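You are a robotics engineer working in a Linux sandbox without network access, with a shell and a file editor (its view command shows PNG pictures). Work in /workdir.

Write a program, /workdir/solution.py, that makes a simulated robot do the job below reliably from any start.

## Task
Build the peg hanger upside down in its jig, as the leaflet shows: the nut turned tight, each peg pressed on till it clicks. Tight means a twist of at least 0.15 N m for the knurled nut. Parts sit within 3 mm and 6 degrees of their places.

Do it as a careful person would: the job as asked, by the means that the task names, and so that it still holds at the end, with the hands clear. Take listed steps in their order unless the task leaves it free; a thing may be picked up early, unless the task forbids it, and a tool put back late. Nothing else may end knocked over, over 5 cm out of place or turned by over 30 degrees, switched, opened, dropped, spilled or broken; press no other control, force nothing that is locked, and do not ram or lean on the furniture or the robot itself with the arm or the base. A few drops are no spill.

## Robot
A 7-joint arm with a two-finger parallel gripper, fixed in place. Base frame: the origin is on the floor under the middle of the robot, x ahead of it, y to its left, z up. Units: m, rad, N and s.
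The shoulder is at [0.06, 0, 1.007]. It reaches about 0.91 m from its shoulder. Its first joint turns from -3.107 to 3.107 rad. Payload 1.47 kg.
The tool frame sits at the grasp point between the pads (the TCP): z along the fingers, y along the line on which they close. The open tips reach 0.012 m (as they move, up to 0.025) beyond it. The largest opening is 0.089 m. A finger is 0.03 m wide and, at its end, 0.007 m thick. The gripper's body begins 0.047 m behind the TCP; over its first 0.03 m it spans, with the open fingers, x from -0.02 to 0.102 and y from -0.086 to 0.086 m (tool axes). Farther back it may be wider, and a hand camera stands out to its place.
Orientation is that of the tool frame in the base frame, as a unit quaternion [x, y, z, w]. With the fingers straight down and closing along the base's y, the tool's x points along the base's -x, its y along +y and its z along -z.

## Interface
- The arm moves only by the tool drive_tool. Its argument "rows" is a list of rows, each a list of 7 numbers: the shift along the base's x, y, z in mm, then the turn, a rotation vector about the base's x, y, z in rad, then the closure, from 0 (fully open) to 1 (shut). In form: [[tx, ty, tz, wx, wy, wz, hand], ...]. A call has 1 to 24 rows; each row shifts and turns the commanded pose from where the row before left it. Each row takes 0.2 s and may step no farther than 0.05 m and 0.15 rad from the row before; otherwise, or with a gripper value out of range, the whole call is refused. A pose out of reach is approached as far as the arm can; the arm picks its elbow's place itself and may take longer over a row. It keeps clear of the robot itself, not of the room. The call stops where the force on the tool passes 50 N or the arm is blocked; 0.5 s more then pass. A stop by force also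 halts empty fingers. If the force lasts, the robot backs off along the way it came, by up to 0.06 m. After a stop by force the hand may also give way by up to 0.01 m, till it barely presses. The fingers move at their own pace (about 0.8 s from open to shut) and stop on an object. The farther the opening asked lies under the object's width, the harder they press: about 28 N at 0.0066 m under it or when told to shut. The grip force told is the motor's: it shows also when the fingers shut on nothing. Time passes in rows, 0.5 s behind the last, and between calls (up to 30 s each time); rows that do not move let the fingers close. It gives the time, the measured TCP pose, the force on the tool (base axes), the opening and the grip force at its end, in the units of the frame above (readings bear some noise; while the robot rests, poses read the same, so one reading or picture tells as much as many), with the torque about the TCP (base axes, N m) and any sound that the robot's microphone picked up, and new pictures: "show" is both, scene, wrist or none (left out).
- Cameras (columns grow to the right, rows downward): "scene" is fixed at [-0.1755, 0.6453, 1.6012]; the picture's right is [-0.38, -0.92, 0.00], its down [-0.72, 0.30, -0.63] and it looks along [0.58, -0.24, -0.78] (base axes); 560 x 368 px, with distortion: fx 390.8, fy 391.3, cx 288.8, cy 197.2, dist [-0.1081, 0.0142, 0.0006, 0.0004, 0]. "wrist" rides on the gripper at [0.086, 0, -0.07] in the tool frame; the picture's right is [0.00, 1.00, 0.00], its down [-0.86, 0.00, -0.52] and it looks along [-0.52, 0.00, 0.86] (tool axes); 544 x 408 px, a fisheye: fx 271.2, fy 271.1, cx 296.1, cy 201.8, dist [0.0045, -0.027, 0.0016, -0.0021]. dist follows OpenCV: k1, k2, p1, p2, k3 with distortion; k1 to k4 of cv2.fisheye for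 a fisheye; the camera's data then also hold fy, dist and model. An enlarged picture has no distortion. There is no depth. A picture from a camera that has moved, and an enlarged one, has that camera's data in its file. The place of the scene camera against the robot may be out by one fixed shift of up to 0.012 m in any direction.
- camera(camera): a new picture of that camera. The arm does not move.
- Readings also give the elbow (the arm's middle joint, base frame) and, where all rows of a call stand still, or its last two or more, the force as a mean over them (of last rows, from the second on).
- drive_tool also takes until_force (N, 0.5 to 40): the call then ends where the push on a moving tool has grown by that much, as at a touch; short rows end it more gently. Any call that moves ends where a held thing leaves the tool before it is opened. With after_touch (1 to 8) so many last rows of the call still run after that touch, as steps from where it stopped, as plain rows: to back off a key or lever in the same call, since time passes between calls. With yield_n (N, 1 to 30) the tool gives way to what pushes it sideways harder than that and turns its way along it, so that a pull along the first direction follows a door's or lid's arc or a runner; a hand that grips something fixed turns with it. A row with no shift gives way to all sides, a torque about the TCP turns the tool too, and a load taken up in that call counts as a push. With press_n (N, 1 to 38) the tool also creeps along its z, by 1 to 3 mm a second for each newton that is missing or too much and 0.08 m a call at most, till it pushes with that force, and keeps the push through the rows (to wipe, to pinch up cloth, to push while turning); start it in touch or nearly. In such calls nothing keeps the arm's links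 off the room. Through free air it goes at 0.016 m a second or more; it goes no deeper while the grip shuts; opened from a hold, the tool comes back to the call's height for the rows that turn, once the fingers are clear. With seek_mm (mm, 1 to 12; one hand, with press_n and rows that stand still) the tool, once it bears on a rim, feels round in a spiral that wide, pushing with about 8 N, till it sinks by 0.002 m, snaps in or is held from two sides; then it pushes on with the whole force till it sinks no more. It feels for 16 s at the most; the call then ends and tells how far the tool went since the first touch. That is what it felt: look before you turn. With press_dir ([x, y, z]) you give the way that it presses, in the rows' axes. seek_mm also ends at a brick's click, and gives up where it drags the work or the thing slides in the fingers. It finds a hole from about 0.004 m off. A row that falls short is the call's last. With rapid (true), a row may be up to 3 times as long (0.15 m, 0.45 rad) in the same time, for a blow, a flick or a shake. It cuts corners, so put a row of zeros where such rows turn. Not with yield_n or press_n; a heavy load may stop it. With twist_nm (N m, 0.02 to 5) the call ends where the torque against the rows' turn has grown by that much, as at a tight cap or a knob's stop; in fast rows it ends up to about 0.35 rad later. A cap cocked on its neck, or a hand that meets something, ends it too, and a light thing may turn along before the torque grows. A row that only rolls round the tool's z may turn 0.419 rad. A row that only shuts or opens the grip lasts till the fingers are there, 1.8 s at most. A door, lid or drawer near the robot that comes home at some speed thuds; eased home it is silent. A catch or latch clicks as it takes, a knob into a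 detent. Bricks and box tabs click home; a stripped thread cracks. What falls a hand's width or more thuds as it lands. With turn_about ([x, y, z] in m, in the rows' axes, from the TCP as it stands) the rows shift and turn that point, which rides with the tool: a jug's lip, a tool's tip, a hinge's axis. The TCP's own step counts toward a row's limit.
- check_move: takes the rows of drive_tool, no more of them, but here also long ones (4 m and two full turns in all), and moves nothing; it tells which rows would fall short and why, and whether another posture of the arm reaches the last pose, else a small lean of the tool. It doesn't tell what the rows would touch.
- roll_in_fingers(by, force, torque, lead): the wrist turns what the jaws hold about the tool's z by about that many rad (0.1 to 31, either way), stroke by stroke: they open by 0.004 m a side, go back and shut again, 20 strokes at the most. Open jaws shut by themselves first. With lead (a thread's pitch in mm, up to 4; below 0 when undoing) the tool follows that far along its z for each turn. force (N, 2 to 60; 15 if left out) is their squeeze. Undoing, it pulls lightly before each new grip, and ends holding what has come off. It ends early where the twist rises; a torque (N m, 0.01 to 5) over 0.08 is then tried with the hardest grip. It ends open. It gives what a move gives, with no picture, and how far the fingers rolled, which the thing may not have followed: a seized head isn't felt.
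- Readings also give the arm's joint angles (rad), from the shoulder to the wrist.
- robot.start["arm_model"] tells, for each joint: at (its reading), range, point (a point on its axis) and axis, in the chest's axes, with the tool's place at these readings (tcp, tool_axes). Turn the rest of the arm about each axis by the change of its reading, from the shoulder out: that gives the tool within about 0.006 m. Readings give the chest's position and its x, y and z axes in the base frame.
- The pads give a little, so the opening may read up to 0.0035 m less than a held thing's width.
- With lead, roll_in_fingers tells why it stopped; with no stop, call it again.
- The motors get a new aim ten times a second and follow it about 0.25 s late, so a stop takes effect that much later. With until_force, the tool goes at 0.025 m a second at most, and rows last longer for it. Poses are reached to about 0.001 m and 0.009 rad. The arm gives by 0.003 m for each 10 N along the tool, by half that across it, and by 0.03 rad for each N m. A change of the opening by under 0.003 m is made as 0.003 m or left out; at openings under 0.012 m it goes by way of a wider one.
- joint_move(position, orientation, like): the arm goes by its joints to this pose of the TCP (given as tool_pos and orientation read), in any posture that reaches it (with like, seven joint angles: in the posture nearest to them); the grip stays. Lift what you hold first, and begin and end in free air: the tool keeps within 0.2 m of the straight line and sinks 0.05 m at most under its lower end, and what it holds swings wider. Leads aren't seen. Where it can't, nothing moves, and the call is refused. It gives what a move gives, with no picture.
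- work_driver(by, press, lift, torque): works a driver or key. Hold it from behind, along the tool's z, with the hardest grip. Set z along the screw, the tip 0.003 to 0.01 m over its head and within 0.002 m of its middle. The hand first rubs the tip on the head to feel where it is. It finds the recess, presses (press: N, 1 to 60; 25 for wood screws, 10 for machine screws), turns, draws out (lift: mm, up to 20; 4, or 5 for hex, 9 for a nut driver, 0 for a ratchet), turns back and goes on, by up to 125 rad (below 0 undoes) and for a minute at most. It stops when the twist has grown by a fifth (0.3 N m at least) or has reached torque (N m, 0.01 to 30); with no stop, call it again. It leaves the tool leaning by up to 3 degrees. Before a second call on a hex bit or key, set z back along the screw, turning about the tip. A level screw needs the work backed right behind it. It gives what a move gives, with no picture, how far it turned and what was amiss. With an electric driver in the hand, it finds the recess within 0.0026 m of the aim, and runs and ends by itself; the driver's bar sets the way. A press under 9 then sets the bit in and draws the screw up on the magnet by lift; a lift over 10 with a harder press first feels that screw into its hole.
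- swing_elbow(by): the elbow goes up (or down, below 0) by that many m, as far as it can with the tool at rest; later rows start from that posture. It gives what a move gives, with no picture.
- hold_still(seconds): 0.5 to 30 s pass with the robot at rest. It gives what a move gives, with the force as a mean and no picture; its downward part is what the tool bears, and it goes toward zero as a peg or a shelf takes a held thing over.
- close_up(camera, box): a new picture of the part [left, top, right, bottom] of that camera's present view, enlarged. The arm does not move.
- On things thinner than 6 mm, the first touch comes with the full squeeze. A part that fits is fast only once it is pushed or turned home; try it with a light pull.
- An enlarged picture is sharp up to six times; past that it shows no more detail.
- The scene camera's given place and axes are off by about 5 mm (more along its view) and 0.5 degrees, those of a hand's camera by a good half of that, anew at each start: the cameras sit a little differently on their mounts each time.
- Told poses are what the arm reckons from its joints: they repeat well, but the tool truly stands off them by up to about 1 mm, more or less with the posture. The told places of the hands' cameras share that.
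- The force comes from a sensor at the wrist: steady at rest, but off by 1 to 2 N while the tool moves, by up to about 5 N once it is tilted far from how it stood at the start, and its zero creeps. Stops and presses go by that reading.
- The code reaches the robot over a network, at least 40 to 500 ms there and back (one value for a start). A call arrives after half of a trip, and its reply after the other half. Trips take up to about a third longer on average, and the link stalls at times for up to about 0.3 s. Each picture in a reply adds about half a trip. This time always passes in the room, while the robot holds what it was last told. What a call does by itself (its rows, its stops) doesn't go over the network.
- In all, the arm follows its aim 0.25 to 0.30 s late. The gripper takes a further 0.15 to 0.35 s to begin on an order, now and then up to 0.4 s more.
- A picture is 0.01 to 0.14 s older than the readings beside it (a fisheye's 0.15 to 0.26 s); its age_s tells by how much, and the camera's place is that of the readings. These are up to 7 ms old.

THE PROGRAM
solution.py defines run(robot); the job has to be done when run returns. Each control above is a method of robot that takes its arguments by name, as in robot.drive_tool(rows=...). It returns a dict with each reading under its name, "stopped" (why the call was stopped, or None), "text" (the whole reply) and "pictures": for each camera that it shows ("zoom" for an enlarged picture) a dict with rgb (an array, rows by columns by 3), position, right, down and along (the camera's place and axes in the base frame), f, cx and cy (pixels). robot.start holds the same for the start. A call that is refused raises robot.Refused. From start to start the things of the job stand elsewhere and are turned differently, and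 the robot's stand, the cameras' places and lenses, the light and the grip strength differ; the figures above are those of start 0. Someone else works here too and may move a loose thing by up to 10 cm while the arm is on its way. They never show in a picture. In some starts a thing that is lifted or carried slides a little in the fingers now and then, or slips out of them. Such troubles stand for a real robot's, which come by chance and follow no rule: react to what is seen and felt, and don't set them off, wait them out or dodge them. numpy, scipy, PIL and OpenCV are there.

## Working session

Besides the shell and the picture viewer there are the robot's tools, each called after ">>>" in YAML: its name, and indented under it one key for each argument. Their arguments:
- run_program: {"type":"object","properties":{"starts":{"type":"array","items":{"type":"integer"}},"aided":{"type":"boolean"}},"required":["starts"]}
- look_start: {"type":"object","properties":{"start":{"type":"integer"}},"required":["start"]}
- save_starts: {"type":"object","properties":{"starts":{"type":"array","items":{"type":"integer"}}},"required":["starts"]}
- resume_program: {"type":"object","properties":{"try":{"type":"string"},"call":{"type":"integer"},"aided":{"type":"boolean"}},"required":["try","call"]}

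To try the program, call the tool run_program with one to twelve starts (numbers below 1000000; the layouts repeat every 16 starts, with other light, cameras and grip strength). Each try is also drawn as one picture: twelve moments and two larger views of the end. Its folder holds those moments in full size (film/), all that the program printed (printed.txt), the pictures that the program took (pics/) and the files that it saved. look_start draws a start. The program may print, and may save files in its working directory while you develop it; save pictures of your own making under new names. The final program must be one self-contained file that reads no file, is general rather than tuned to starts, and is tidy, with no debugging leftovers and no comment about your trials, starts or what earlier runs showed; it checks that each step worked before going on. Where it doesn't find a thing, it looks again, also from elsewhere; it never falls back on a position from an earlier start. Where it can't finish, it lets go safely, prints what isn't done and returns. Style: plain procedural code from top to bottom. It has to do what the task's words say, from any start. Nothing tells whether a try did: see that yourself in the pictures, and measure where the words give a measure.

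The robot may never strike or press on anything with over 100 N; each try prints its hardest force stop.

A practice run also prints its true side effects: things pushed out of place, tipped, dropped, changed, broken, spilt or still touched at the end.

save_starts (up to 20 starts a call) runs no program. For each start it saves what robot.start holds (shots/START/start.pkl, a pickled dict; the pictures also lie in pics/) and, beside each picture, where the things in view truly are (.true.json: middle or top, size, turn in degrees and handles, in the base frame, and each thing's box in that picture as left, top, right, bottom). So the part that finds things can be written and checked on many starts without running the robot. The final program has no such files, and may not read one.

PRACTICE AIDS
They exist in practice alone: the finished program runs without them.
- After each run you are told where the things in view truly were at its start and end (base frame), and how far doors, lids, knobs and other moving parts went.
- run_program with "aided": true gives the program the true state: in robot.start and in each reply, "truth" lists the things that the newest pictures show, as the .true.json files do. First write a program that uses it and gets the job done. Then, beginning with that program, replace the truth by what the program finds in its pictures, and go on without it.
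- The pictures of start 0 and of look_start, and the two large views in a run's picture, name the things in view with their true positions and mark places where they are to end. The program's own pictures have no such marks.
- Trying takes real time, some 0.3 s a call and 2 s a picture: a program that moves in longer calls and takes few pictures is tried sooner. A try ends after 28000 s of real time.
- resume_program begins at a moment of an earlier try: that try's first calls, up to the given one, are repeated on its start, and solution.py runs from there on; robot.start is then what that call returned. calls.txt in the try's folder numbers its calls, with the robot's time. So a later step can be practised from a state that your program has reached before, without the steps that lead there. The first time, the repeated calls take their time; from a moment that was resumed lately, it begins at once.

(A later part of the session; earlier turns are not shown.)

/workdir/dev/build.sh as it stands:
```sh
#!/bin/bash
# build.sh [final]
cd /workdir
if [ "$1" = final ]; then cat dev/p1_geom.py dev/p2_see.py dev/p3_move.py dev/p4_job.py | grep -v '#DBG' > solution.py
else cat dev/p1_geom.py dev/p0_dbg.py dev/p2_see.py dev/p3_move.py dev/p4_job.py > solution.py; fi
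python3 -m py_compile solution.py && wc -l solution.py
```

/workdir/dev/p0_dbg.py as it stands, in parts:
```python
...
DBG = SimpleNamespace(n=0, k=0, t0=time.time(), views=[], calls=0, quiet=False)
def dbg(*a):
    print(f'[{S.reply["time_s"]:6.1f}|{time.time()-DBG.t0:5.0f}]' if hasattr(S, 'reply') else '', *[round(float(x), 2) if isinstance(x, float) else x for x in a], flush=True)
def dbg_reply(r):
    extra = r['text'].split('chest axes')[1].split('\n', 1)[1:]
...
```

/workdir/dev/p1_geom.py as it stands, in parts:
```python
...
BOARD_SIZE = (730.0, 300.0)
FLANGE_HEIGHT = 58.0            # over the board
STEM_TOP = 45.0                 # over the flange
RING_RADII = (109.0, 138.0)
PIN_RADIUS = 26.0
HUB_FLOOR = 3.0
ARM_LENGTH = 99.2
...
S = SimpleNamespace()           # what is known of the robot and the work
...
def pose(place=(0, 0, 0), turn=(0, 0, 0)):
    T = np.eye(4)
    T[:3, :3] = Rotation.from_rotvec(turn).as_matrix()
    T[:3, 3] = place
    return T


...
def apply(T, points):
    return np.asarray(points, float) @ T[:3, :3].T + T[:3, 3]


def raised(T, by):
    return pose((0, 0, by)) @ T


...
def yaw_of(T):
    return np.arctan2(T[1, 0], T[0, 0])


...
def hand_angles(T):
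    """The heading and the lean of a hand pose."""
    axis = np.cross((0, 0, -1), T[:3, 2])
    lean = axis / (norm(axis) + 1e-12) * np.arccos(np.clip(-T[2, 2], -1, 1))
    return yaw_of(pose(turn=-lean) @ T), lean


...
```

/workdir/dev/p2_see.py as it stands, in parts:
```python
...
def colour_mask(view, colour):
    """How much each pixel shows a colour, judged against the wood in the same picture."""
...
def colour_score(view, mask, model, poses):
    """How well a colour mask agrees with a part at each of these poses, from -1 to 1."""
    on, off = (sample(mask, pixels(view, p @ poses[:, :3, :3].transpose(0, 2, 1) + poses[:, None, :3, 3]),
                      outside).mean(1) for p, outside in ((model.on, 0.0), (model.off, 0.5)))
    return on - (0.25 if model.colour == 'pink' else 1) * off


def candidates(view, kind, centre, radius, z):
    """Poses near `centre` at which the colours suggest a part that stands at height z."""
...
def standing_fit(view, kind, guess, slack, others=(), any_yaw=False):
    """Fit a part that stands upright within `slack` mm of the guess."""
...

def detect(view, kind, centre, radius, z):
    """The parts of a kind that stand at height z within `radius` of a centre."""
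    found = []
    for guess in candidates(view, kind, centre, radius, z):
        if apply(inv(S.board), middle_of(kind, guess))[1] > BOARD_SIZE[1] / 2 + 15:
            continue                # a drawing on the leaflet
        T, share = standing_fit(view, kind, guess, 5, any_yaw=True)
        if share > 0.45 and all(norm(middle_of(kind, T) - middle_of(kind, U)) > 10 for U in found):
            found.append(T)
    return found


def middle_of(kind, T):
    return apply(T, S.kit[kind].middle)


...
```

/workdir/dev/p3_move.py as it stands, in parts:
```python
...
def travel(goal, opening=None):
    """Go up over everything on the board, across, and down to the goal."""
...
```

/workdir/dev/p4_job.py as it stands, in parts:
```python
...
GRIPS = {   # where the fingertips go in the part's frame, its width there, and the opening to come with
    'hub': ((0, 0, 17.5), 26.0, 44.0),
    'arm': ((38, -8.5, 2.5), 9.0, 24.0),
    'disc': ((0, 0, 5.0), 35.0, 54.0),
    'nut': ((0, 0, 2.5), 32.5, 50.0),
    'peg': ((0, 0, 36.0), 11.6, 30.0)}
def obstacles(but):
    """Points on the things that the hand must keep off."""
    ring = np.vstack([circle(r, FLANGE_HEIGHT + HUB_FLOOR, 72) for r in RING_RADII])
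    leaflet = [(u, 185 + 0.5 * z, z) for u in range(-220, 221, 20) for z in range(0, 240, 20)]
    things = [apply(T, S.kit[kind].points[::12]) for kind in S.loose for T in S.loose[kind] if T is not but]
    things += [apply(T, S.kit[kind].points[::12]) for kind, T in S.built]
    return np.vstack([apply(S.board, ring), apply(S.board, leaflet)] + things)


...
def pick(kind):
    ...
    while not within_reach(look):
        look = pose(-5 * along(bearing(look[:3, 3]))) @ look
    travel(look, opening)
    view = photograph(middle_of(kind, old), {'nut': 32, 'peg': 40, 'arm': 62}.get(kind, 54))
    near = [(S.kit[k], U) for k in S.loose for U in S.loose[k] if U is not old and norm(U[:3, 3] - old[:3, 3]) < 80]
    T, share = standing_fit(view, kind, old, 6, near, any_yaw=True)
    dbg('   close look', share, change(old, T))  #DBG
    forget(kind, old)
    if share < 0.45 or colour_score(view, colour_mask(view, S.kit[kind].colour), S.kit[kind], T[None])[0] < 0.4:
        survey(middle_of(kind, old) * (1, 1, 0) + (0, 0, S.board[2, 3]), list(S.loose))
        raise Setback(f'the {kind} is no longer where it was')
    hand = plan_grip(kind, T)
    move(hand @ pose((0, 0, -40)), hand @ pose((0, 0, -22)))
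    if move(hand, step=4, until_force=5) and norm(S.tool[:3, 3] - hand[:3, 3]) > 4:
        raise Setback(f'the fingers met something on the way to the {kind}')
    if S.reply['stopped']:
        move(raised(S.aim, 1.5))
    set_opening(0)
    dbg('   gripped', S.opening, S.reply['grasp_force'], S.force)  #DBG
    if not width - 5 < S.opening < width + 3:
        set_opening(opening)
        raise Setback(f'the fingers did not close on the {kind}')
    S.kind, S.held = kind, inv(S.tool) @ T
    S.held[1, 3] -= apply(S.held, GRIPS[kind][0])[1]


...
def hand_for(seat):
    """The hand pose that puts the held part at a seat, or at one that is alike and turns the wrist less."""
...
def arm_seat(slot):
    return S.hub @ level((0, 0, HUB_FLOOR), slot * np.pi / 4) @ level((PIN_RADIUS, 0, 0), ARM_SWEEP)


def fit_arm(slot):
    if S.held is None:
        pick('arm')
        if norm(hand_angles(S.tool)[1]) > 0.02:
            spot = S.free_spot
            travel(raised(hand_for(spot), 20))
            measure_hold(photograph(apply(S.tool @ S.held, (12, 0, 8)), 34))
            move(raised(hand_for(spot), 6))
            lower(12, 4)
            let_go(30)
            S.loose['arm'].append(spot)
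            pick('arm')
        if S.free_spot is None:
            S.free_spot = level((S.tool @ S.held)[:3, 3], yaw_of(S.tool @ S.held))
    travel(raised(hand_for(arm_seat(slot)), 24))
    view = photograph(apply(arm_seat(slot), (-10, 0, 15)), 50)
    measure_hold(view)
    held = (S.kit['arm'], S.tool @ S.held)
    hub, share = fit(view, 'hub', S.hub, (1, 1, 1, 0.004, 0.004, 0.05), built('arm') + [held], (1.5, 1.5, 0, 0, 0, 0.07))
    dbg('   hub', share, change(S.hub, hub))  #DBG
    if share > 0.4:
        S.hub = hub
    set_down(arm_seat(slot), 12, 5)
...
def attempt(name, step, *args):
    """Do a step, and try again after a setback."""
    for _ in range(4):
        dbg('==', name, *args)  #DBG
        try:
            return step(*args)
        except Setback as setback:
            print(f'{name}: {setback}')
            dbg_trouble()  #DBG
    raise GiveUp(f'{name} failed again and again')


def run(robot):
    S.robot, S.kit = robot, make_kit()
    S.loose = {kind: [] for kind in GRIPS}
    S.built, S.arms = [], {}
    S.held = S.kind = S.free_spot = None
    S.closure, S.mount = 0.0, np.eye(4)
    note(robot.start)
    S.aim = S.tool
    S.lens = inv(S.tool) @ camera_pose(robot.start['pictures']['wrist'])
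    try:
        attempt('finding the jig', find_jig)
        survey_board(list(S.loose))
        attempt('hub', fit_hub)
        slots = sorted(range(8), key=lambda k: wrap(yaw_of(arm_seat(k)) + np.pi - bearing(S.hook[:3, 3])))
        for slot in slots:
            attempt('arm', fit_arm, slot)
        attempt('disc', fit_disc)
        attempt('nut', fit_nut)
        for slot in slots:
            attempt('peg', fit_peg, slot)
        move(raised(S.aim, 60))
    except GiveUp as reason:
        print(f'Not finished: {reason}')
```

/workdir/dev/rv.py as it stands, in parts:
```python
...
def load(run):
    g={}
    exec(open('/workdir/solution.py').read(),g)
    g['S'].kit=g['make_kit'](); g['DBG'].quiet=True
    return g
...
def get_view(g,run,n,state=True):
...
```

View /workdir/pics/a.png

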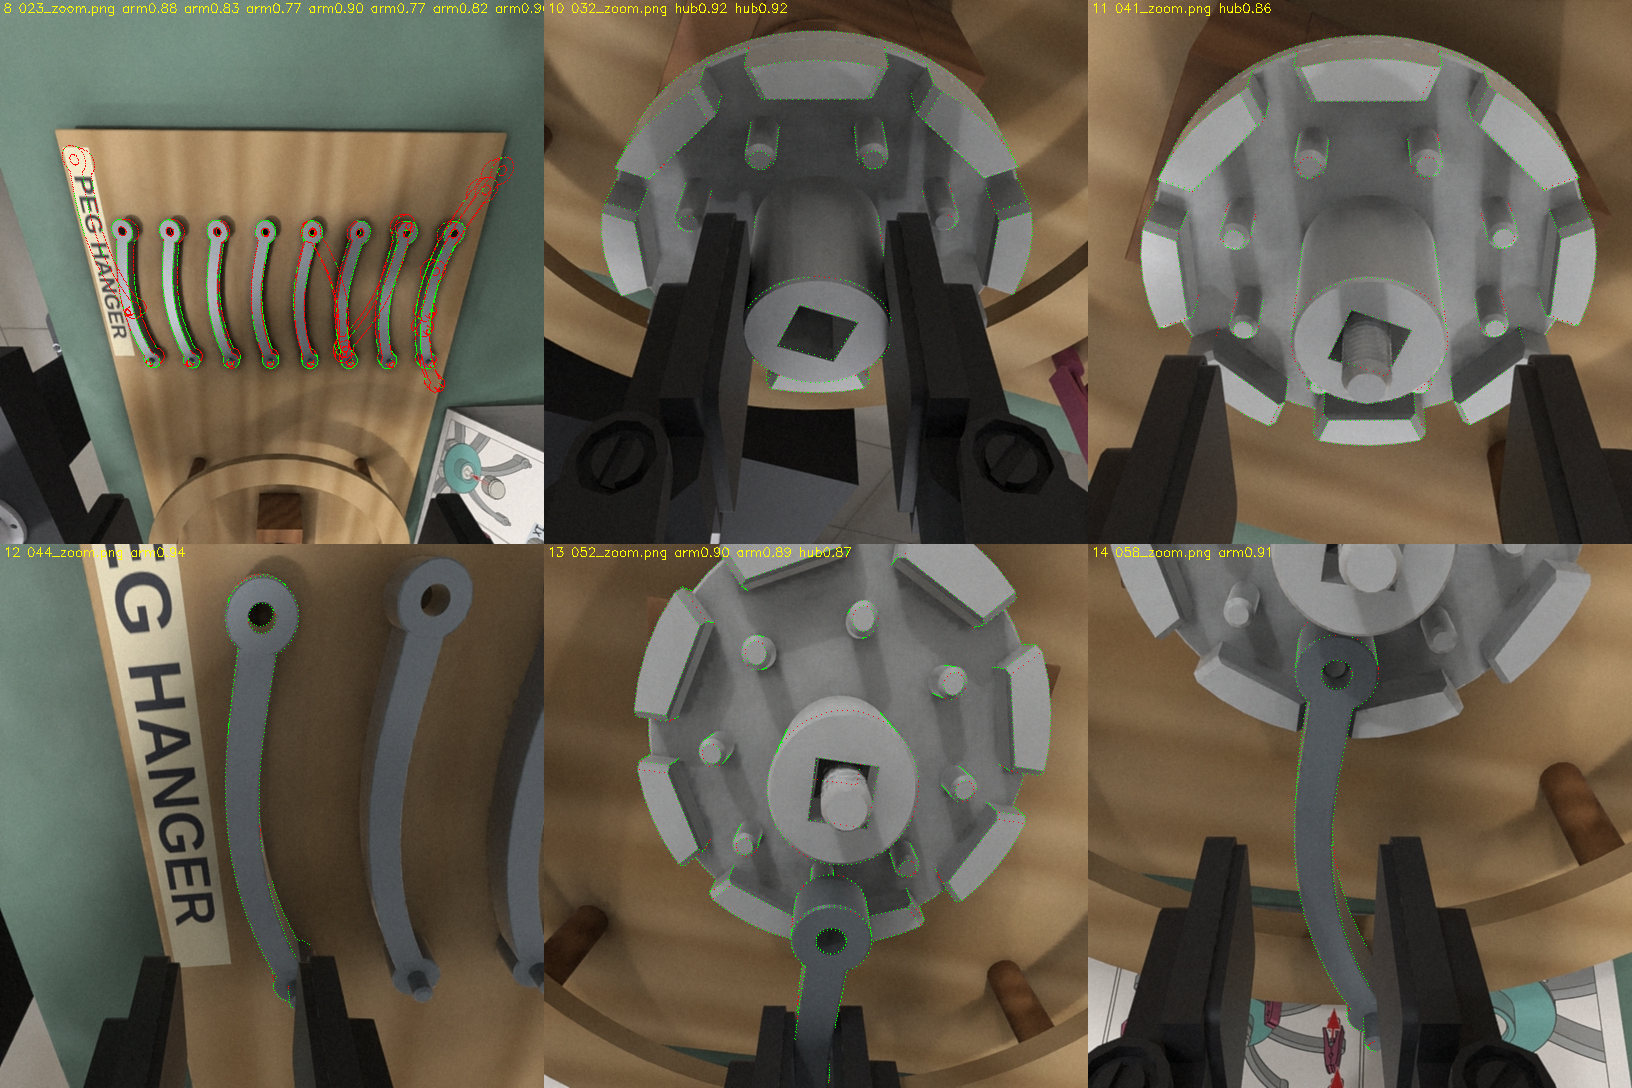

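```bash
cd /workdir && python3 - <<'E'
p=open('dev/p2_see.py').read()
a=p.index('def detect('); b=p.index('def middle_of')
p=p[:a]+'''def shows_colour(view, kind, T):
    return colour_score(view, colour_mask(view, S.kit[kind].colour), S.kit[kind], T[None])[0]


def detect(view, kind, centre, radius, z):
    """The parts of a kind that stand at height z within `radius` of a centre, the surest first."""
    fits = [standing_fit(view, kind, guess, 5, any_yaw=True) for guess in candidates(view, kind, centre, radius, z)
            if apply(inv(S.board), middle_of(kind, guess))[1] < LEAFLET_FOOT]
    found, taken = [], np.full((1, 3), np.inf)
    for T, share in sorted(fits, key=lambda result: -result[1]):
        body = apply(T, S.kit[kind].on)
        dbg('      cand', kind, middle_of(kind, T), np.degrees(yaw_of(T)), share, shows_colour(view, kind, T))  #DBG
        if share > 0.6 and shows_colour(view, kind, T) > 0.55 and norm(body[:, None] - taken, axis=2).min() > 8:
            found.append(T)
            taken = np.vstack([taken, body])
    return found


'''+p[b:]
open('dev/p2_see.py','w').write(p)
p=open('dev/p1_geom.py').read()
p=p.replace("FLANGE_HEIGHT = 58.0            # over the board\n","LEAFLET_FOOT = 180.0            # beyond the board's middle\nFLANGE_HEIGHT = 58.0            # over the board\n")
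p=p.replace("HUB_FLOOR = 3.0","HUB_FLOOR = 4.3")
open('dev/p1_geom.py','w').write(p)
p=open('dev/p4_job.py').read()
a=p.index("        if norm(hand_angles(S.tool)[1]) > 0.02:"); b=p.index("    travel(raised(hand_for(arm_seat(slot)), 24))")
p=p[:a]+p[b:]
p=p.replace("S.held = S.kind = S.free_spot = None","S.held = S.kind = None")
p=p.replace("""    S.held[1, 3] -= apply(S.held, GRIPS[kind][0])[1]
""","""    pinch = apply(S.held, GRIPS[kind][0])
    roll = np.arctan2(S.held[1, 2], -S.held[2, 2])
    S.held = pose(pinch * (1, 0, 1), (-roll, 0, 0)) @ pose(-pinch) @ S.held      # the pads centre and square it
    dbg('   held', S.held[:3, 2], roll)  #DBG
""")
p=p.replace("if share < 0.45 or colour_score(view, colour_mask(view, S.kit[kind].colour), S.kit[kind], T[None])[0] < 0.4:","if share < 0.5 or shows_colour(view, kind, T) < 0.4:")
p=p.replace("(u, 185 + 0.5 * z, z)","(u, LEAFLET_FOOT + 0.5 * z, z)")
open('dev/p4_job.py','w').write(p)
p=open('dev/p0_dbg.py').read()
p=p.replace("""    print(f'[{S.reply["time_s"]:6.1f}|{time.time()-DBG.t0:5.0f}]' if hasattr(S, 'reply') else '', *[round(float(x), 2) if isinstance(x, float) else x for x in a], flush=True)
""","""    if DBG.quiet:
        if DBG.quiet == 2: print(*[round(float(x), 2) if isinstance(x, (float, np.floating)) else x for x in a])
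        return
    with open('log.txt', 'a') as f:
        print(f'[{S.reply["time_s"]:6.1f}|v{DBG.n}]' if hasattr(S, 'reply') else '', *[round(float(x), 2) if isinstance(x, (float, np.floating)) else x for x in a], flush=True, file=f)
""")
open('dev/p0_dbg.py','w').write(p)
p=open('dev/p4_job.py').read()
p=p.replace("""            print(f'{name}: {setback}')
""","""            print(f'{name}: {setback}')
            dbg('!!', name, setback)  #DBG
""")
open('dev/p4_job.py','w').write(p)
E
dev/build.sh; cat > dev/t_s.py <<'E'
import sys; sys.path.insert(0,'dev')
from rv import *
g=load(None); globals().update(g); DBG.quiet=2
for run,n in (('008_start5',8),('008_start0',7),('008_start0',8),('008_start6',8)):
    v=get_view(g,run,n); del S.__dict__['aim']
    c=min([apply(S.board,(u,0,0)) for u in (-260,260)],key=lambda c:norm(c-v.tool[:3,3]))
    for k in S.loose: print(run,k,len(detect(v,k,c,170,S.board[2,3])))
T=pose((0,0,0),(0.2,0,0))@np.diag([1.,-1,-1,1]); roll=np.arctan2(T[1,2],-T[2,2]); print(roll,(pose((0,0,0),(-roll,0,0))@T)[:3,2])
E
python3 dev/t_s.py
```

```text
1054 solution.py
008_start5 hub 0
      cand arm [585.48 285.39 774.34] -88.23 0.96 0.97
      cand arm [340.08 285.58 774.09] -88.26 0.9 0.74
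      cand arm [480.21 285.41 774.41] -88.28 0.9 0.94
      cand arm [375.02 285.48 774.21] -88.26 0.88 0.98
      cand arm [445.19 285.51 774.36] -88.5 0.83 0.99
      cand arm [550.33 285.33 774.38] -88.15 0.82 0.92
      cand arm [515.38 285.5  774.39] -88.42 0.77 0.94
      cand arm [409.97 285.44 774.26] -88.13 0.77 0.94
      cand arm [588.61 259.9  774.37] -75.8 0.61 0.74
      cand arm [325.01 327.27 774.37] -79.85 0.58 0.47
      cand arm [629.33 135.43 774.29] 91.52 0.57 0.66
      cand arm [588.8  314.49 774.29] -102.57 0.56 0.74
      cand arm [592.06 326.96 774.32] -107.53 0.51 0.64
      cand arm [629.09 119.4  774.31] 100.24 0.5 0.51
      cand arm [503.75 290.59 774.2 ] 109.56 0.47 0.5
      cand arm [538.47 291.65 774.34] 69.71 0.45 0.51
008_start5 arm 8
008_start5 disc 0
008_start5 nut 0
008_start5 peg 0
      cand hub [642.61 362.97 769.04] 44.96 0.86 0.99
008_start0 hub 1
      cand arm [467.36 110.95 774.08] -49.94 0.26 0.23
      cand arm [449.44 128.28 774.13] -48.17 0.26 0.48
008_start0 arm 0
      cand disc [711.55 293.83 762.8 ] -0.0 0.96 1.0
008_start0 disc 1
      cand nut [618.35 268.76 773.29] 6.66 0.73 1.0
008_start0 nut 1
      cand peg [619.93 174.19 796.1 ] 135.95 0.93 0.71
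      cand peg [570.16 124.4  796.  ] 135.24 0.91 0.88
      cand peg [584.91 209.81 796.05] 131.74 0.87 0.72
      cand peg [534.79 160.2  796.04] 133.8 0.85 0.88
      cand peg [513.88 280.36 796.16] 136.15 0.84 0.89
      cand peg [499.22 195.45 796.04] 134.16 0.82 0.94
      cand peg [463.48 230.85 796.11] 138.01 0.8 1.0
      cand peg [546.7  241.94 796.16] 168.44 0.54 0.82
008_start0 peg 7
008_start0 hub 0
      cand arm [318.92 721.95 774.14] -43.38 0.95 1.0
      cand arm [144.73 548.86 773.93] -43.31 0.91 0.76
      cand arm [244.13 647.71 774.19] -43.47 0.9 0.98
      cand arm [169.46 573.46 773.97] -43.41 0.89 1.0
      cand arm [219.32 623.06 774.16] -43.43 0.84 0.99
      cand arm [294.03 697.21 774.17] -43.28 0.84 0.94
      cand arm [194.34 598.11 774.02] -43.28 0.79 1.0
      cand arm [268.82 672.72 774.14] -43.76 0.71 0.93
      cand arm [124.21 547.71 774.09] -35.09 0.66 0.33
      cand arm [103.52 568.12 774.  ] -35.24 0.55 0.46
      cand arm [309.93 714.28 774.05] 117.1 0.47 0.49
      cand arm [230.42 639.34 774.12] 107.95 0.45 0.38
      cand arm [287.16 688.   774.19] 119.64 0.45 0.49
      cand arm [184.09 591.32 774.08] 112.25 0.43 0.51
      cand arm [258.68 665.41 774.04] 113.6 0.42 0.57
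      cand arm [ 80.59 500.65 774.08] -48.29 0.3 0.59
008_start0 arm 8
008_start0 disc 0
      cand nut [132.32 545.67 773.03] 11.86 0.54 0.52
      cand nut [123.83 554.72 773.01] 0.86 0.53 0.57
      cand nut [141.94 537.52 773.04] 12.5 0.5 0.52
008_start0 nut 0
008_start0 peg 0
008_start6 hub 0
      cand arm [584.55 284.54 775.39] -88.41 0.95 1.0
      cand arm [339.55 285.22 775.28] -88.43 0.89 0.76
      cand arm [479.61 284.74 775.48] -88.49 0.88 0.98
      cand arm [549.59 284.5  775.42] -88.33 0.86 0.95
      cand arm [374.44 285.01 775.38] -88.4 0.86 0.98
      cand arm [444.71 284.94 775.49] -88.56 0.84 1.0
      cand arm [409.45 284.82 775.44] -88.28 0.77 1.0
      cand arm [514.72 284.66 775.41] -88.57 0.76 0.97
      cand arm [325.36 299.19 775.52] -77.23 0.6 0.43
      cand arm [323.95 327.43 775.47] -80.17 0.55 0.45
      cand arm [328.87 283.05 775.46] -75.59 0.53 0.34
      cand arm [572.14 290.28 775.33] 110.27 0.53 0.58
      cand arm [468.43 289.56 775.47] 108.64 0.48 0.52
      cand arm [502.88 286.31 775.47] 70.07 0.45 0.52
      cand arm [537.6  289.57 775.38] 108.51 0.44 0.53
      cand arm [401.63 290.92 775.34] 65.21 0.35 0.32
008_start6 arm 8
008_start6 disc 0
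      cand nut [329.   303.58 774.44] 4.56 0.62 0.55
      cand nut [328.67 265.56 774.4 ] -8.71 0.51 0.47
008_start6 nut 1
008_start6 peg 0
0.2 [ 0. -0. -1.]
```

```bash
cd /workdir && python3 - <<'E'
p=open('dev/p2_see.py').read()
p=p.replace("if share > 0.6 and shows_colour(view, kind, T) > 0.55 and norm","if share > 0.6 and share + shows_colour(view, kind, T) > 1.45 and norm")
p=p.replace("fits = [standing_fit(view, kind, guess, 5, any_yaw=True) for","fits = [standing_fit(view, kind, guess, 8 if kind == 'peg' else 5, any_yaw=True) for")
open('dev/p2_see.py','w').write(p)
E
dev/build.sh
```

```text
1054 solution.py
```

>>> run_program:
  starts: [5,0,6,3]
  aided: true

```text
start 5: the program ran to its end; ended at 833 s after 311 calls; force stops 0; side effects: hanger peg2 on the floor; picture: runs/009_start5/film.png
truly, at the start (base frame, m): slotted hub middle [0.562, -0.197, 0.777], turned -90.0 degrees; curved hanger arm middle [0.589, 0.286, 0.772], turned -103.0 degrees; curved hanger arm middle [0.554, 0.286, 0.772], turned -103.0 degrees; curved hanger arm middle [0.519, 0.286, 0.772], turned -103.0 degrees; curved hanger arm middle [0.484, 0.286, 0.772], turned -103.0 degrees; curved hanger arm middle [0.449, 0.286, 0.772], turned -103.0 degrees; curved hanger arm middle [0.414, 0.286, 0.772], turned -103.0 degrees; curved hanger arm middle [0.379, 0.286, 0.772], turned -103.0 degrees; curved hanger arm middle [0.344, 0.286, 0.772], turned -103.0 degrees; clamp disc middle [0.562, -0.295, 0.769], turned -90.0 degrees; clothes peg middle [0.412, -0.165, 0.796], turned -90.0 degrees; clothes peg middle [0.412, -0.215, 0.796], turned -90.0 degrees; clothes peg middle [0.412, -0.265, 0.796], turned -90.0 degrees; clothes peg middle [0.412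, -0.315, 0.796], turned -90.0 degrees; clothes peg middle [0.342, -0.165, 0.796], turned -90.0 degrees; clothes peg middle [0.342, -0.215, 0.796], turned -90.0 degrees
truly, at the end (base frame, m): slotted hub middle [0.46, 0.026, 0.836], turned -92.0 degrees; curved hanger arm middle [0.518, -0.021, 0.835], turned -48.0 degrees; curved hanger arm middle [0.47, -0.048, 0.835], turned -91.0 degrees; curved hanger arm middle [0.415, -0.034, 0.835], turned -136.0 degrees; curved hanger arm middle [0.386, 0.015, 0.835], turned 180.0 degrees; curved hanger arm middle [0.401, 0.073, 0.835], turned 131.0 degrees; curved hanger arm middle [0.451, 0.1, 0.835], turned 87.0 degrees; curved hanger arm middle [0.507, 0.084, 0.835], turned 41.0 degrees; curved hanger arm middle [0.534, 0.034, 0.835], turned -3.0 degrees; clamp disc middle [0.459, 0.026, 0.846], turned -48.0 degrees; clothes peg middle [0.359, 0.1, 0.878], turned -49.0 degrees; clothes peg middle [0.347, 0.067, 0.01], turned -155.0 degrees; clothes peg middle [0.482, -0.097, 0.873], turned -93.0 degrees; clothes peg middle [0.56, -0.048, 0.878], turned -48.0 degrees; clothes peg middle [0.583, 0.045, 0.873], turned -1.0 degrees; clothes peg middle [0.511, 0.097, 0.767], turned -46.0 degrees

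start 0: the program ran to its end; ended at 868 s after 314 calls; force stops 0; side effects: none; picture: runs/009_start0/film.png
truly, at the start (base frame, m): slotted hub middle [0.643, 0.364, 0.777], turned -45.0 degrees; curved hanger arm middle [0.321, 0.725, 0.772], turned -58.0 degrees; curved hanger arm middle [0.296, 0.7, 0.772], turned -58.0 degrees; curved hanger arm middle [0.271, 0.675, 0.772], turned -58.0 degrees; curved hanger arm middle [0.247, 0.651, 0.772], turned -58.0 degrees; curved hanger arm middle [0.222, 0.626, 0.772], turned -58.0 degrees; curved hanger arm middle [0.197, 0.601, 0.772], turned -58.0 degrees; curved hanger arm middle [0.172, 0.576, 0.772], turned -58.0 degrees; curved hanger arm middle [0.148, 0.552, 0.772], turned -58.0 degrees; clamp disc middle [0.712, 0.295, 0.769], turned -45.0 degrees; clothes peg middle [0.514, 0.281, 0.796], turned -45.0 degrees; clothes peg middle [0.549, 0.245, 0.796], turned -45.0 degrees; clothes peg middle [0.585, 0.21, 0.796], turned -45.0 degrees; clothes peg middle [0.62, 0.175, 0.796], turned -45.0 degrees; clothes peg middle [0.465, 0.231, 0.796], turned -45.0 degrees; clothes peg middle [0.5, 0.196, 0.796], turned -45.0 degrees
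truly, at the end (base frame, m): slotted hub middle [0.413, 0.449, 0.836], turned -45.0 degrees; curved hanger arm middle [0.487, 0.461, 0.835], turned 0.0 degrees; curved hanger arm middle [0.475, 0.405, 0.835], turned -45.0 degrees; curved hanger arm middle [0.425, 0.375, 0.835], turned -90.0 degrees; curved hanger arm middle [0.37, 0.387, 0.835], turned -134.0 degrees; curved hanger arm middle [0.339, 0.436, 0.835], turned -180.0 degrees; curved hanger arm middle [0.353, 0.492, 0.835], turned 135.0 degrees; curved hanger arm middle [0.4, 0.522, 0.835], turned 92.0 degrees; curved hanger arm middle [0.456, 0.51, 0.835], turned 46.0 degrees; clamp disc middle [0.413, 0.449, 0.846], turned -20.0 degrees; clothes peg middle [0.291, 0.424, 0.878], turned -2.0 degrees; clothes peg middle [0.346, 0.343, 0.878], turned 46.0 degrees; clothes peg middle [0.438, 0.327, 0.878], turned -91.0 degrees; clothes peg middle [0.518, 0.381, 0.873], turned -45.0 degrees; clothes peg middle [0.464, 0.231, 0.796], turned -45.0 degrees; clothes peg middle [0.48, 0.554, 0.873], turned 46.0 degrees
peg: no loose peg is to be seen
peg: no loose peg is to be seen
peg: no loose peg is to be seen
peg: no loose peg is to be seen
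Not finished: peg failed again and again

start 6: the program ran to its end; ended at 820 s after 316 calls; force stops 0; side effects: none; picture: runs/009_start6/film.png
truly, at the start (base frame, m): slotted hub middle [0.562, -0.197, 0.777], turned -90.0 degrees; curved hanger arm middle [0.589, 0.286, 0.772], turned -103.0 degrees; curved hanger arm middle [0.554, 0.286, 0.772], turned -103.0 degrees; curved hanger arm middle [0.519, 0.286, 0.772], turned -103.0 degrees; curved hanger arm middle [0.484, 0.286, 0.772], turned -103.0 degrees; curved hanger arm middle [0.449, 0.286, 0.772], turned -103.0 degrees; curved hanger arm middle [0.414, 0.286, 0.772], turned -103.0 degrees; curved hanger arm middle [0.379, 0.286, 0.772], turned -103.0 degrees; curved hanger arm middle [0.344, 0.286, 0.772], turned -103.0 degrees; clamp disc middle [0.562, -0.295, 0.769], turned -90.0 degrees; clothes peg middle [0.412, -0.165, 0.796], turned -90.0 degrees; clothes peg middle [0.412, -0.215, 0.796], turned -90.0 degrees; clothes peg middle [0.412, -0.265, 0.796], turned -90.0 degrees; clothes peg middle [0.412, -0.315, 0.796], turned -90.0 degrees; clothes peg middle [0.342, -0.165, 0.796], turned -90.0 degrees; clothes peg middle [0.342, -0.215, 0.796], turned -90.0 degrees
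truly, at the end (base frame, m): slotted hub middle [0.46, 0.025, 0.836], turned -95.0 degrees; curved hanger arm middle [0.516, -0.024, 0.835], turned -51.0 degrees; curved hanger arm middle [0.465, -0.05, 0.835], turned -96.0 degrees; curved hanger arm middle [0.412, -0.032, 0.835], turned -140.0 degrees; curved hanger arm middle [0.385, 0.02, 0.835], turned 174.0 degrees; curved hanger arm middle [0.403, 0.074, 0.835], turned 129.0 degrees; curved hanger arm middle [0.454, 0.1, 0.835], turned 84.0 degrees; curved hanger arm middle [0.508, 0.082, 0.835], turned 40.0 degrees; curved hanger arm middle [0.535, 0.031, 0.835], turned -5.0 degrees; clamp disc middle [0.46, 0.025, 0.846], turned -50.0 degrees; clothes peg middle [0.446, 0.149, 0.873], turned -96.0 degrees; clothes peg middle [0.362, 0.103, 0.873], turned -51.0 degrees; clothes peg middle [0.383, -0.073, 0.878], turned -142.0 degrees; clothes peg middle [0.473, -0.099, 0.878], turned -97.0 degrees; clothes peg middle [0.567, 0.037, 0.767], turned 80.0 degrees; clothes peg middle [0.537, 0.123, 0.873], turned 43.0 degrees
peg: a part slipped out of the fingers

start 3: the program did not end by itself; ended at 288 s after 166 calls; force stops 0; side effects: hanger nut is still touched; picture: runs/009_start3/film.png
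truly, at the start (base frame, m): slotted hub middle [0.678, 0.258, 0.777], turned -45.0 degrees; curved hanger arm middle [0.356, 0.619, 0.772], turned -58.0 degrees; curved hanger arm middle [0.331, 0.594, 0.772], turned -58.0 degrees; curved hanger arm middle [0.307, 0.569, 0.772], turned -58.0 degrees; curved hanger arm middle [0.282, 0.545, 0.772], turned -58.0 degrees; curved hanger arm middle [0.257, 0.52, 0.772], turned -58.0 degrees; curved hanger arm middle [0.232, 0.495, 0.772], turned -58.0 degrees; curved hanger arm middle [0.208, 0.47, 0.772], turned -58.0 degrees; curved hanger arm middle [0.183, 0.446, 0.772], turned -58.0 degrees; clamp disc middle [0.747, 0.189, 0.769], turned -45.0 degrees; clothes peg middle [0.549, 0.175, 0.796], turned -45.0 degrees; clothes peg middle [0.585, 0.139, 0.796], turned -45.0 degrees; clothes peg middle [0.62, 0.104, 0.796], turned -45.0 degrees; clothes peg middle [0.655, 0.069, 0.796], turned -45.0 degrees; clothes peg middle [0.5, 0.125, 0.796], turned -45.0 degrees; clothes peg middle [0.535, 0.09, 0.796], turned -45.0 degrees
truly, at the end (base frame, m): slotted hub middle [0.449, 0.344, 0.836], turned -44.0 degrees; curved hanger arm middle [0.523, 0.357, 0.835], turned 0.0 degrees; curved hanger arm middle [0.51, 0.3, 0.835], turned -46.0 degrees; curved hanger arm middle [0.462, 0.27, 0.835], turned -91.0 degrees; curved hanger arm middle [0.406, 0.283, 0.835], turned -136.0 degrees; curved hanger arm middle [0.376, 0.331, 0.835], turned 179.0 degrees; curved hanger arm middle [0.388, 0.387, 0.835], turned 135.0 degrees; curved hanger arm middle [0.437, 0.417, 0.835], turned 89.0 degrees; curved hanger arm middle [0.492, 0.405, 0.835], turned 46.0 degrees; clamp disc middle [0.45, 0.344, 0.846], turned -44.0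 degrees; clothes peg middle [0.549, 0.175, 0.796], turned -45.0 degrees; clothes peg middle [0.585, 0.139, 0.796], turned -45.0 degrees; clothes peg middle [0.62, 0.104, 0.796], turned -45.0 degrees; clothes peg middle [0.655, 0.069, 0.796], turned -45.0 degrees; clothes peg middle [0.5, 0.125, 0.796], turned -45.0 degrees; clothes peg middle [0.535, 0.09, 0.796], turned -45.0 degrees
```

```bash
cd /workdir; grep -v cand runs/009_start5/log.txt | sed 's/stopped in row \([0-9]*\): the force on the tool changed.*/TOUCH/' | cut -c1-230 | sed -n '10,260p' | grep -v 'line_up\|grip arm\|held'
```

```text
[  32.8|v7] survey disc [(562.0, -295.0, 0)]
[  32.8|v7] survey nut [(478.0, -247.0, 9)]
[  32.8|v7] survey peg [(412.0, -315.0, 92), (342.0, -315.0, 91), (413.0, -265.0, 87), (342.0, -265.0, 89), (412.0, -165.0, 92), (342.0, -215.0, 89), (341.0, -165.0, 93), (412.0, -215.0, 94)]
[  46.2|v8] survey hub []
[  46.2|v8] survey arm [(586.0, 286.0, -88), (480.0, 286.0, -88), (340.0, 285.0, -88), (375.0, 285.0, -88), (445.0, 286.0, -88), (550.0, 285.0, -88), (410.0, 285.0, -88), (515.0, 285.0, -88)]
[  46.2|v8] survey disc []
[  46.2|v8] survey nut []
[  46.2|v8] survey peg []
[  46.2|v8] == hub
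[  46.2|v8]    grip hub room 12.41 lean 0.0
[  52.4|v9]    close look 0.82 [ 0.06  0.29  0.   -0.06 -0.02  0.01]
[  52.4|v9]    grip hub room 12.23 lean 0.0
[  58.7|v9]    gripped 25.7 27.8 [0.  0.2 0.3]
[  61.6|v10]    hold firm 0.93 [ 0.02  0.43 -0.2  -0.21 -0.05 -0.1 ] slid 0.93 [ 0.01  0.43 -0.2  -0.22 -0.06 -0.09] opening 25.7
[  69.2|v10]    set_down gap 0.87 lateral [0.62 0.34] force [-0.4 -0.1  0.5] TOUCH
[  72.1|v11]    hub 0.86 [ 0.07 -0.45  0.79 -0.09  0.08  0.05]
[  72.1|v11] == arm 6
[  75.6|v12]    close look 0.96 [-0.06 -0.51  0.4   0.1   0.03  0.11]
[  80.6|v12]    gripped 9.2 27.8 [-0.2  0.   0.1]
[  89.5|v13]    hold firm 0.89 [-0.63  0.12  0.69  0.48  0.82 -0.5 ] slid 0.91 [-0.78  0.11  0.89  0.45  1.02 -0.29] opening 9.2
[  89.5|v13]    hub 0.86 [-0.31 -0.12  0.41 -0.1  -0.13  0.  ]
[  95.1|v13]    set_down gap 0.47 lateral [-0.01  0.29] force [-1.4 -0.3  3.7] None
[  98.2|v14]    arm 0.93 [ 0.59  0.93  0.2   0.02  0.51 -0.84]
[  98.2|v14] == arm 7
[ 107.1|v15]    close look 0.95 [-0.15 -0.41  0.56  0.13  0.02 -0.03]
[ 112.0|v15]    gripped 9.2 28.0 [-0.1 -0.1  0. ]
[ 119.9|v16]    hold firm 0.89 [-0.67  0.03  0.23  0.24  0.81  0.25] slid 0.93 [-0.62  0.05 -0.48  0.43  3.85  0.41] opening 9.2
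[ 119.9|v16]    hub 0.87 [ 0.51 -0.06 -0.48  0.15 -0.08  0.38]
[ 126.5|v16]    set_down gap 0.41 lateral [-0.29  0.39] force [-0.2 -0.4  1.3] TOUCH
[ 129.2|v17]    arm 0.94 [ 0.14  0.46  0.79  0.37  0.48 -0.54]
[ 129.2|v17] == arm 0
[ 137.2|v18]    close look 0.95 [-0.44 -0.27  0.17  0.12  0.06 -0.15]
[ 142.3|v18]    gripped 9.2 27.5 [ 0.3 -0.1  0.4]
[ 149.0|v19]    hold firm 0.87 [ 0.67  0.11 -0.1   2.5  -0.44  0.61] slid 0.86 [ 0.88  0.22 -0.41  3.17 -0.48  0.69] opening 9.2
[ 149.0|v19]    hub 0.87 [ 0.45 -0.33 -0.02  0.15  0.03  0.65]
[ 156.0|v19]    set_down gap 0.06 lateral [0.37 0.23] force [-0.2 -0.1  1.1] TOUCH
[ 158.7|v20]    arm 0.96 [-0.02 -0.18  0.04  0.02  0.25 -0.71]
[ 158.7|v20] == arm 1
[ 165.5|v21]    close look 0.95 [-0.09 -0.78  0.29  0.1   0.04  0.18]
[ 170.6|v21]    gripped 9.2 27.5 [ 0.  -0.4  0.1]
[ 175.4|v22]    hold firm 0.93 [ 0.11 -0.25  0.58  0.02  0.9   0.19] slid 0.93 [ 0.15 -0.25  0.42  0.04  1.17  0.22] opening 9.2
[ 175.4|v22]    hub 0.86 [ 0.34  0.06  0.04  0.05  0.18 -1.1 ]
[ 180.2|v22]    set_down gap 0.89 lateral [ 0.61 -0.24] force [ 0.4 -0.1  0.2] TOUCH
[ 182.9|v23]    arm 0.95 [-0.71  0.22  0.98 -0.15  0.7  -1.42]
[ 182.9|v23] == arm 2
[ 187.9|v24]    close look 0.94 [-0.09 -0.8   0.38  0.09  0.03  0.3 ]
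[ 193.2|v24]    gripped 9.2 27.8 [ 0.2 -0.1  0.3]
[ 196.9|v25]    hold firm 0.83 [-0.01 -0.09  0.17  1.07  0.64  0.41] slid 0.83 [ 0.23  0.04 -0.52  1.8   1.6   0.37] opening 9.2
[ 196.9|v25]    hub 0.9 [-0.22 -0.16 -0.02 -0.14  0.14 -0.91]
[ 202.7|v25]    set_down gap 0.3 lateral [ 0.23 -0.06] force [-0.2  0.   0.6] TOUCH
[ 205.4|v26]    arm 0.94 [ 0.26  0.4   0.09  0.14  0.12 -1.42]
[ 205.4|v26] == arm 3
[ 209.3|v27]    close look 0.97 [ 0.07 -0.92  0.35  0.08  0.04  0.25]
[ 214.6|v27]    gripped 9.2 28.0 [0.2 0.  0.5]
[ 217.9|v28]    hold firm 0.86 [-0.32 -0.13  0.22  0.7   0.85  0.2 ] slid 0.89 [-0.29 -0.12 -0.02  0.8   1.4   0.22] opening 9.2
[ 217.9|v28]    hub 0.91 [-0.01  0.25  0.15 -0.12  0.03  0.06]
[ 224.4|v28]    set_down gap 0.11 lateral [-0.57 -0.19] force [ 0.1 -0.3  0.6] TOUCH
[ 227.1|v29]    arm 0.89 [ 0.07 -0.3   0.98 -0.05  0.79 -1.35]
[ 227.1|v29] == arm 4
[ 230.4|v30]    close look 0.96 [ 0.22 -0.47  0.25  0.09  0.    0.03]
[ 235.4|v30]    gripped 9.2 28.0 [0.  0.1 0.2]
[ 238.8|v31]    hold firm 0.85 [-0.76 -0.03  0.7   0.45  1.06 -0.23] slid 0.86 [-0.76  0.03  0.65  0.72  1.35 -0.57] opening 9.2
[ 238.8|v31]    hub 0.92 [-0.5   0.79 -0.22 -0.11 -0.08 -0.35]
[ 243.6|v31]    set_down gap 0.84 lateral [ 0.43 -0.17] force [ 0.1 -0.1  0.6] TOUCH
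[ 246.2|v32]    arm 0.91 [ 0.46  0.81  0.88 -0.06  0.65 -0.96]
[ 246.2|v32] == arm 5
[ 249.7|v33]    close look 0.94 [-0.16 -0.76  0.61  0.12 -0.01  0.06]
[ 254.7|v33]    gripped 9.2 28.2 [0.  0.1 0.4]
[ 258.0|v34]    hold firm 0.91 [-0.44  0.56  0.55  0.32  0.93 -0.54] slid 0.92 [-0.48  0.56  0.51  0.3   1.28 -0.47] opening 9.2
[ 258.0|v34]    hub 0.87 [-0.65 -0.59 -0.01 -0.04 -0.19  0.73]
[ 262.9|v34]    set_down gap 0.74 lateral [0.15 0.07] force [ 0.  -0.4  1.2] TOUCH
[ 265.5|v35]    arm 0.91 [-0.17 -0.03  1.46  0.3   0.67 -0.94]
[ 265.5|v35] == disc
[ 265.5|v35]    grip disc room 20.55 lean 0.0
[ 269.0|v36]    close look 0.93 [-0.37 -0.11  0.09 -0.04 -0.12  0.  ]
[ 269.0|v36]    grip disc room 20.5 lean 0.0
[ 276.1|v36]    gripped 34.3 27.9 [-0.1 -0.5  2. ]
[ 279.5|v37]    hold firm 0.83 [-0.18 -0.42 -0.18 -0.09 -0.65 -0.02] slid 0.84 [-0.18 -0.44 -0.2  -0.09 -0.69  0.5 ] opening 34.3
[ 284.9|v37]    set_down gap 0.79 lateral [0.8 0.2] force [0.  0.  1.1] TOUCH
[ 287.8|v38]    disc 0.88 [ 0.34 -0.61  0.49 -0.07  0.08  0.  ]
[ 287.8|v38] == nut
[ 287.8|v38]    grip nut room 10.96 lean 0.0
[ 292.9|v39]    close look 0.85 [-0.03  0.28 -0.17 -0.04 -0.   -9.22]
[ 292.9|v39]    grip nut room 10.52 lean 0.0
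[ 298.5|v39]    gripped 30.4 27.2 [0.4 0.1 0.8]
[ 301.6|v40]    hold firm 0.79 [-0.13  0.33 -0.47 -0.2  -0.04 -0.47] slid 0.79 [-0.19  0.33 -0.53 -0.15  0.01 -0.57] opening 30.4
[ 307.4|v40]    nut touch [ -0.42   0.19  -2.33   0.12   0.01 -44.74] [ 0.1 -0.1  0.7] TOUCH
[ 375.1|v40]   REPLY ['ft_force: [-0.1, 0.0, 0.4]', 'mean force: [0.04, -0.03, 0.24]', 'torque: [0.0, -0.01, -0.02]', 'grip_width: 0.0452', 'grasp_force: 0.0', 'fingers rolled: 19.548', 'strokes: 7']
[ 375.1|v40] time_s: 375.1
tool_pos: [0.4606, 0.0242, 0.8869]
orientation: [-0.251, 0.968, 0.001, 0.003]
ft_force: [-0.1, 0.0, 0.4]
mean force: [0.04, -0.03, 0.24]
torque: [0.0, -0.01, -0.02]
grip_width: 0.0452
grasp_force: 0.0
joint angles: [-0.171, -0.124, 0.229, 2.423, 0.042, 0.833, 2.662]
elbow: [0.076, 0.0089, 1.3039]
chest position: [0.0001, 0.0001, 1.0071]
chest axes: [[1.0, 0.0, 0.0], [0.0, 1.0, 0.0], [0.0, 0.0, 1.0]]
fingers rolled: 19.548
strokes: 7 [-1.57 -0.55 -4.64 -0.42 -0.12 95.02]
[ 439.3|v40]   REPLY ['ft_force: [0.1, 0.1, 0.5]', 'mean force: [0.14, -0.03, 0.4]', 'torque: [0.02, 0.02, -0.01]', 'grip_width: 0.0455', 'grasp_force: 0.2', 'fingers rolled: 15.708', 'strokes: 6']
[ 439.3|v40] time_s: 439.3
tool_pos: [0.4601, 0.025, 0.8853]
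orientation: [-0.252, 0.968, 0.001, 0.002]
ft_force: [0.1, 0.1, 0.5]
mean force: [0.14, -0.03, 0.4]
torque: [0.02, 0.02, -0.01]
grip_width: 0.0455
grasp_force: 0.2
joint angles: [-0.152, -0.119, 0.211, 2.423, 0.037, 0.834, 2.663]
elbow: [0.0781, 0.0081, 1.3038]
chest position: [0.0001, 0.0001, 1.0071]
chest axes: [[1.0, 0.0, 0.0], [0.0, 1.0, 0.0], [0.0, 0.0, 1.0]]
fingers rolled: 15.708
strokes: 6 [-0.77 -0.01 -6.24 -0.31 -0.19 95.13]
[ 465.7|v40]   REPLY ['ft_force: [0.0, 0.1, 0.3]', 'mean force: [-0.09, -0.08, 0.25]', 'torque: [0.0, 0.0, -0.02]', 'grip_width: 0.0459', 'grasp_force: 0.0', 'fingers rolled: 2.443', 'strokes: 3', 'stopped: the twist at the wrist 
[ 465.7|v40] time_s: 465.7
tool_pos: [0.4604, 0.024, 0.885]
orientation: [0.762, -0.647, 0.003, -0.002]
ft_force: [0.0, 0.1, 0.3]
mean force: [-0.09, -0.08, 0.25]
torque: [0.0, 0.0, -0.02]
grip_width: 0.0459
grasp_force: 0.0
joint angles: [-0.073, -0.119, 0.133, 2.424, 0.019, 0.827, 1.454]
elbow: [0.0778, 0.006, 1.3039]
chest position: [0.0001, 0.0001, 1.0071]
chest axes: [[1.0, 0.0, 0.0], [0.0, 1.0, 0.0], [0.0, 0.0, 1.0]]
fingers rolled: 2.443
strokes: 3
stopped: the twist at the wrist rose to the torque asked for [ -1.84  -1.21  -6.53   0.14   0.34 165.28]
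[ 467.2|v41]    nut 0.76 [0.25 0.06 2.71 0.41 0.32 8.53]
[ 467.2|v41] == peg 6
[ 467.2|v41]    grip peg room 21.39 lean 0.0
[ 470.3|v42]    close look 0.99 [ 0.05 -0.75  0.79  0.05 -0.1  -3.3 ]
[ 470.3|v42]    grip peg room 20.71 lean 0.0
[ 476.3|v42]    gripped 12.5 27.9 [0.1 0.  0.6]
[ 480.8|v43]    hold firm 1.0 [-1.48 -0.44  1.3  -0.4  -0.17 -0.66] slid 1.0 [-2.93 -0.37  3.92  0.11 -0.85 -1.1 ] opening 12.5
[ 480.8|v43]    stud 0.6 [ 2.22 -4.72  0.63 -0.1   0.09 -0.9 ]
[ 486.0|v43]    peg [   0.22    0.26    9.98    0.34    0.09 -179.94] [-0.2 -0.1  1. ] 0]]
TOUCH
[ 489.0|v43]    peg [   0.72    0.27    9.98    0.34    0.09 -179.94] [-0.4  0.   1.2] 0]]
TOUCH
[ 492.2|v43]    peg [   0.63   -0.23    9.88    0.34    0.09 -179.94] [-0.3  0.   0.9] 0]]
TOUCH
[ 495.4|v43]    peg [   0.62    0.27    9.88    0.34    0.09 -179.94] [-0.4 -0.1  1.3] 0]]
TOUCH
[ 500.9|v43]   REPLY ['ft_force: [-0.6, -0.1, 2.3]', 'mean force: [-1.79, -0.06, 10.68]', 'torque: [0.02, 0.06, -0.02]', 'grip_width: 0.0119', 'grasp_force: 27.8', 'the tool went since the first touch: [-0.002, -0.0028, -0.0078]',
[ 500.9|v43]    peg [  -1.26   -2.6     2.18    0.16    0.63 -179.94] [-0.6 -0.1  2.3] 0]]
heard: snap
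[ 504.1|v44]    peg 0.85 [-1.32 -2.63  4.81 -0.39  2.23 -0.12]
[ 504.1|v44] == peg 7
[ 504.1|v44]    grip peg room 20.56 lean 0.0
[ 508.4|v45]    close look 0.98 [ 0.13  0.02  0.86  0.15 -0.1   1.7 ]
[ 508.4|v45]    grip peg room 20.7 lean 0.0
[ 514.4|v45]    gripped 11.9 28.0 [ 0.3 -0.4  0.7]
[ 519.9|v46]    hold firm 0.74 [-0.97 -0.32  2.14  0.33  0.65 -1.11] slid 0.99 [-2.46 -0.18 -1.15  0.76 -0.27 -1.67] opening 11.9
[ 519.9|v46]    stud 0.94 [-1.05 -6.31  0.82 -0.41 -0.   -2.89]
[ 525.8|v46]    peg [   2.6     3.1     5.02    0.85    0.22 -179.91] [ 0.3 -0.4  0.8] 0]]
TOUCH
[ 528.8|v46]    peg [   2.53    3.12    5.02    0.74    0.45 -179.91] [-0.4 -0.5  1.1] 0]]
TOUCH
[ 531.8|v46]    peg [   2.43    3.26    5.01    0.51    0.35 -179.91] [-0.6 -0.3  1.3] 0]]
TOUCH
[ 534.7|v46]    peg [   2.67    3.12    5.02    0.74    0.45 -179.91] [-0.4 -0.5  1.4] 0]]
TOUCH
[ 552.0|v46]    peg [  1.88   2.4    4.56  -2.04   0.61 178.94] [1.4 0.4 7. ] 0.0, 1.0]]
[ 555.5|v47]    peg 0.47 [-1.36  1.52  7.08  0.35 -0.41  0.44]
[ 555.5|v47] == peg 0
[ 555.5|v47]    grip peg room 21.39 lean 0.0
[ 561.0|v48]    close look 0.97 [ 0.24  0.05  0.85  0.17 -0.04  1.32]
[ 561.0|v48]    grip peg room 21.21 lean 0.0
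[ 566.8|v48]    gripped 11.9 28.1 [-0.4 -0.1  0.8]
[ 571.0|v49]    hold firm 0.74 [-0.1  -1.04  0.6  -0.43 -0.09  0.06] slid 1.0 [-1.38 -0.9  -2.21  0.5   0.19 -1.25] opening 11.9
[ 571.0|v49]    stud 0.57 [-0.63 -6.26 -0.1  -0.01 -0.   -2.34]
[ 576.3|v49]    peg [ 0.31 -0.56 10.14  0.01 -0.13  0.18] [-0.2  0.   0.9] 0]]
TOUCH
[ 579.1|v49]    peg [ 0.43 -1.03 10.15 -0.23 -0.06  0.18] [0.3 0.1 0.9] 0]]
TOUCH
[ 581.8|v49]    peg [ 0.54 -1.22 10.15 -0.23 -0.06  0.18] [0.1 0.1 0.9] 0]]
TOUCH
[ 584.5|v49]    peg [-0.04 -1.04 10.06 -0.15  0.19  0.02] [-0.2 -0.3  1.2] 0]]
TOUCH
[ 591.4|v49]   REPLY ['ft_force: [-0.7, -0.3, 1.5]', 'mean force: [-1.14, -0.6, 11.59]', 'torque: [0.06, 0.09, -0.07]', 'grip_width: 0.0119', 'grasp_force: 28.2', 'the tool went since the first touch: [0.0034, -0.0013, -0.0082]', 
[ 591.4|v49]    peg [-1.39 -3.1   1.84  0.9   0.29 -0.14] [-0.7 -0.3  1.5] 0.0, 1.0]]
heard: snap
```

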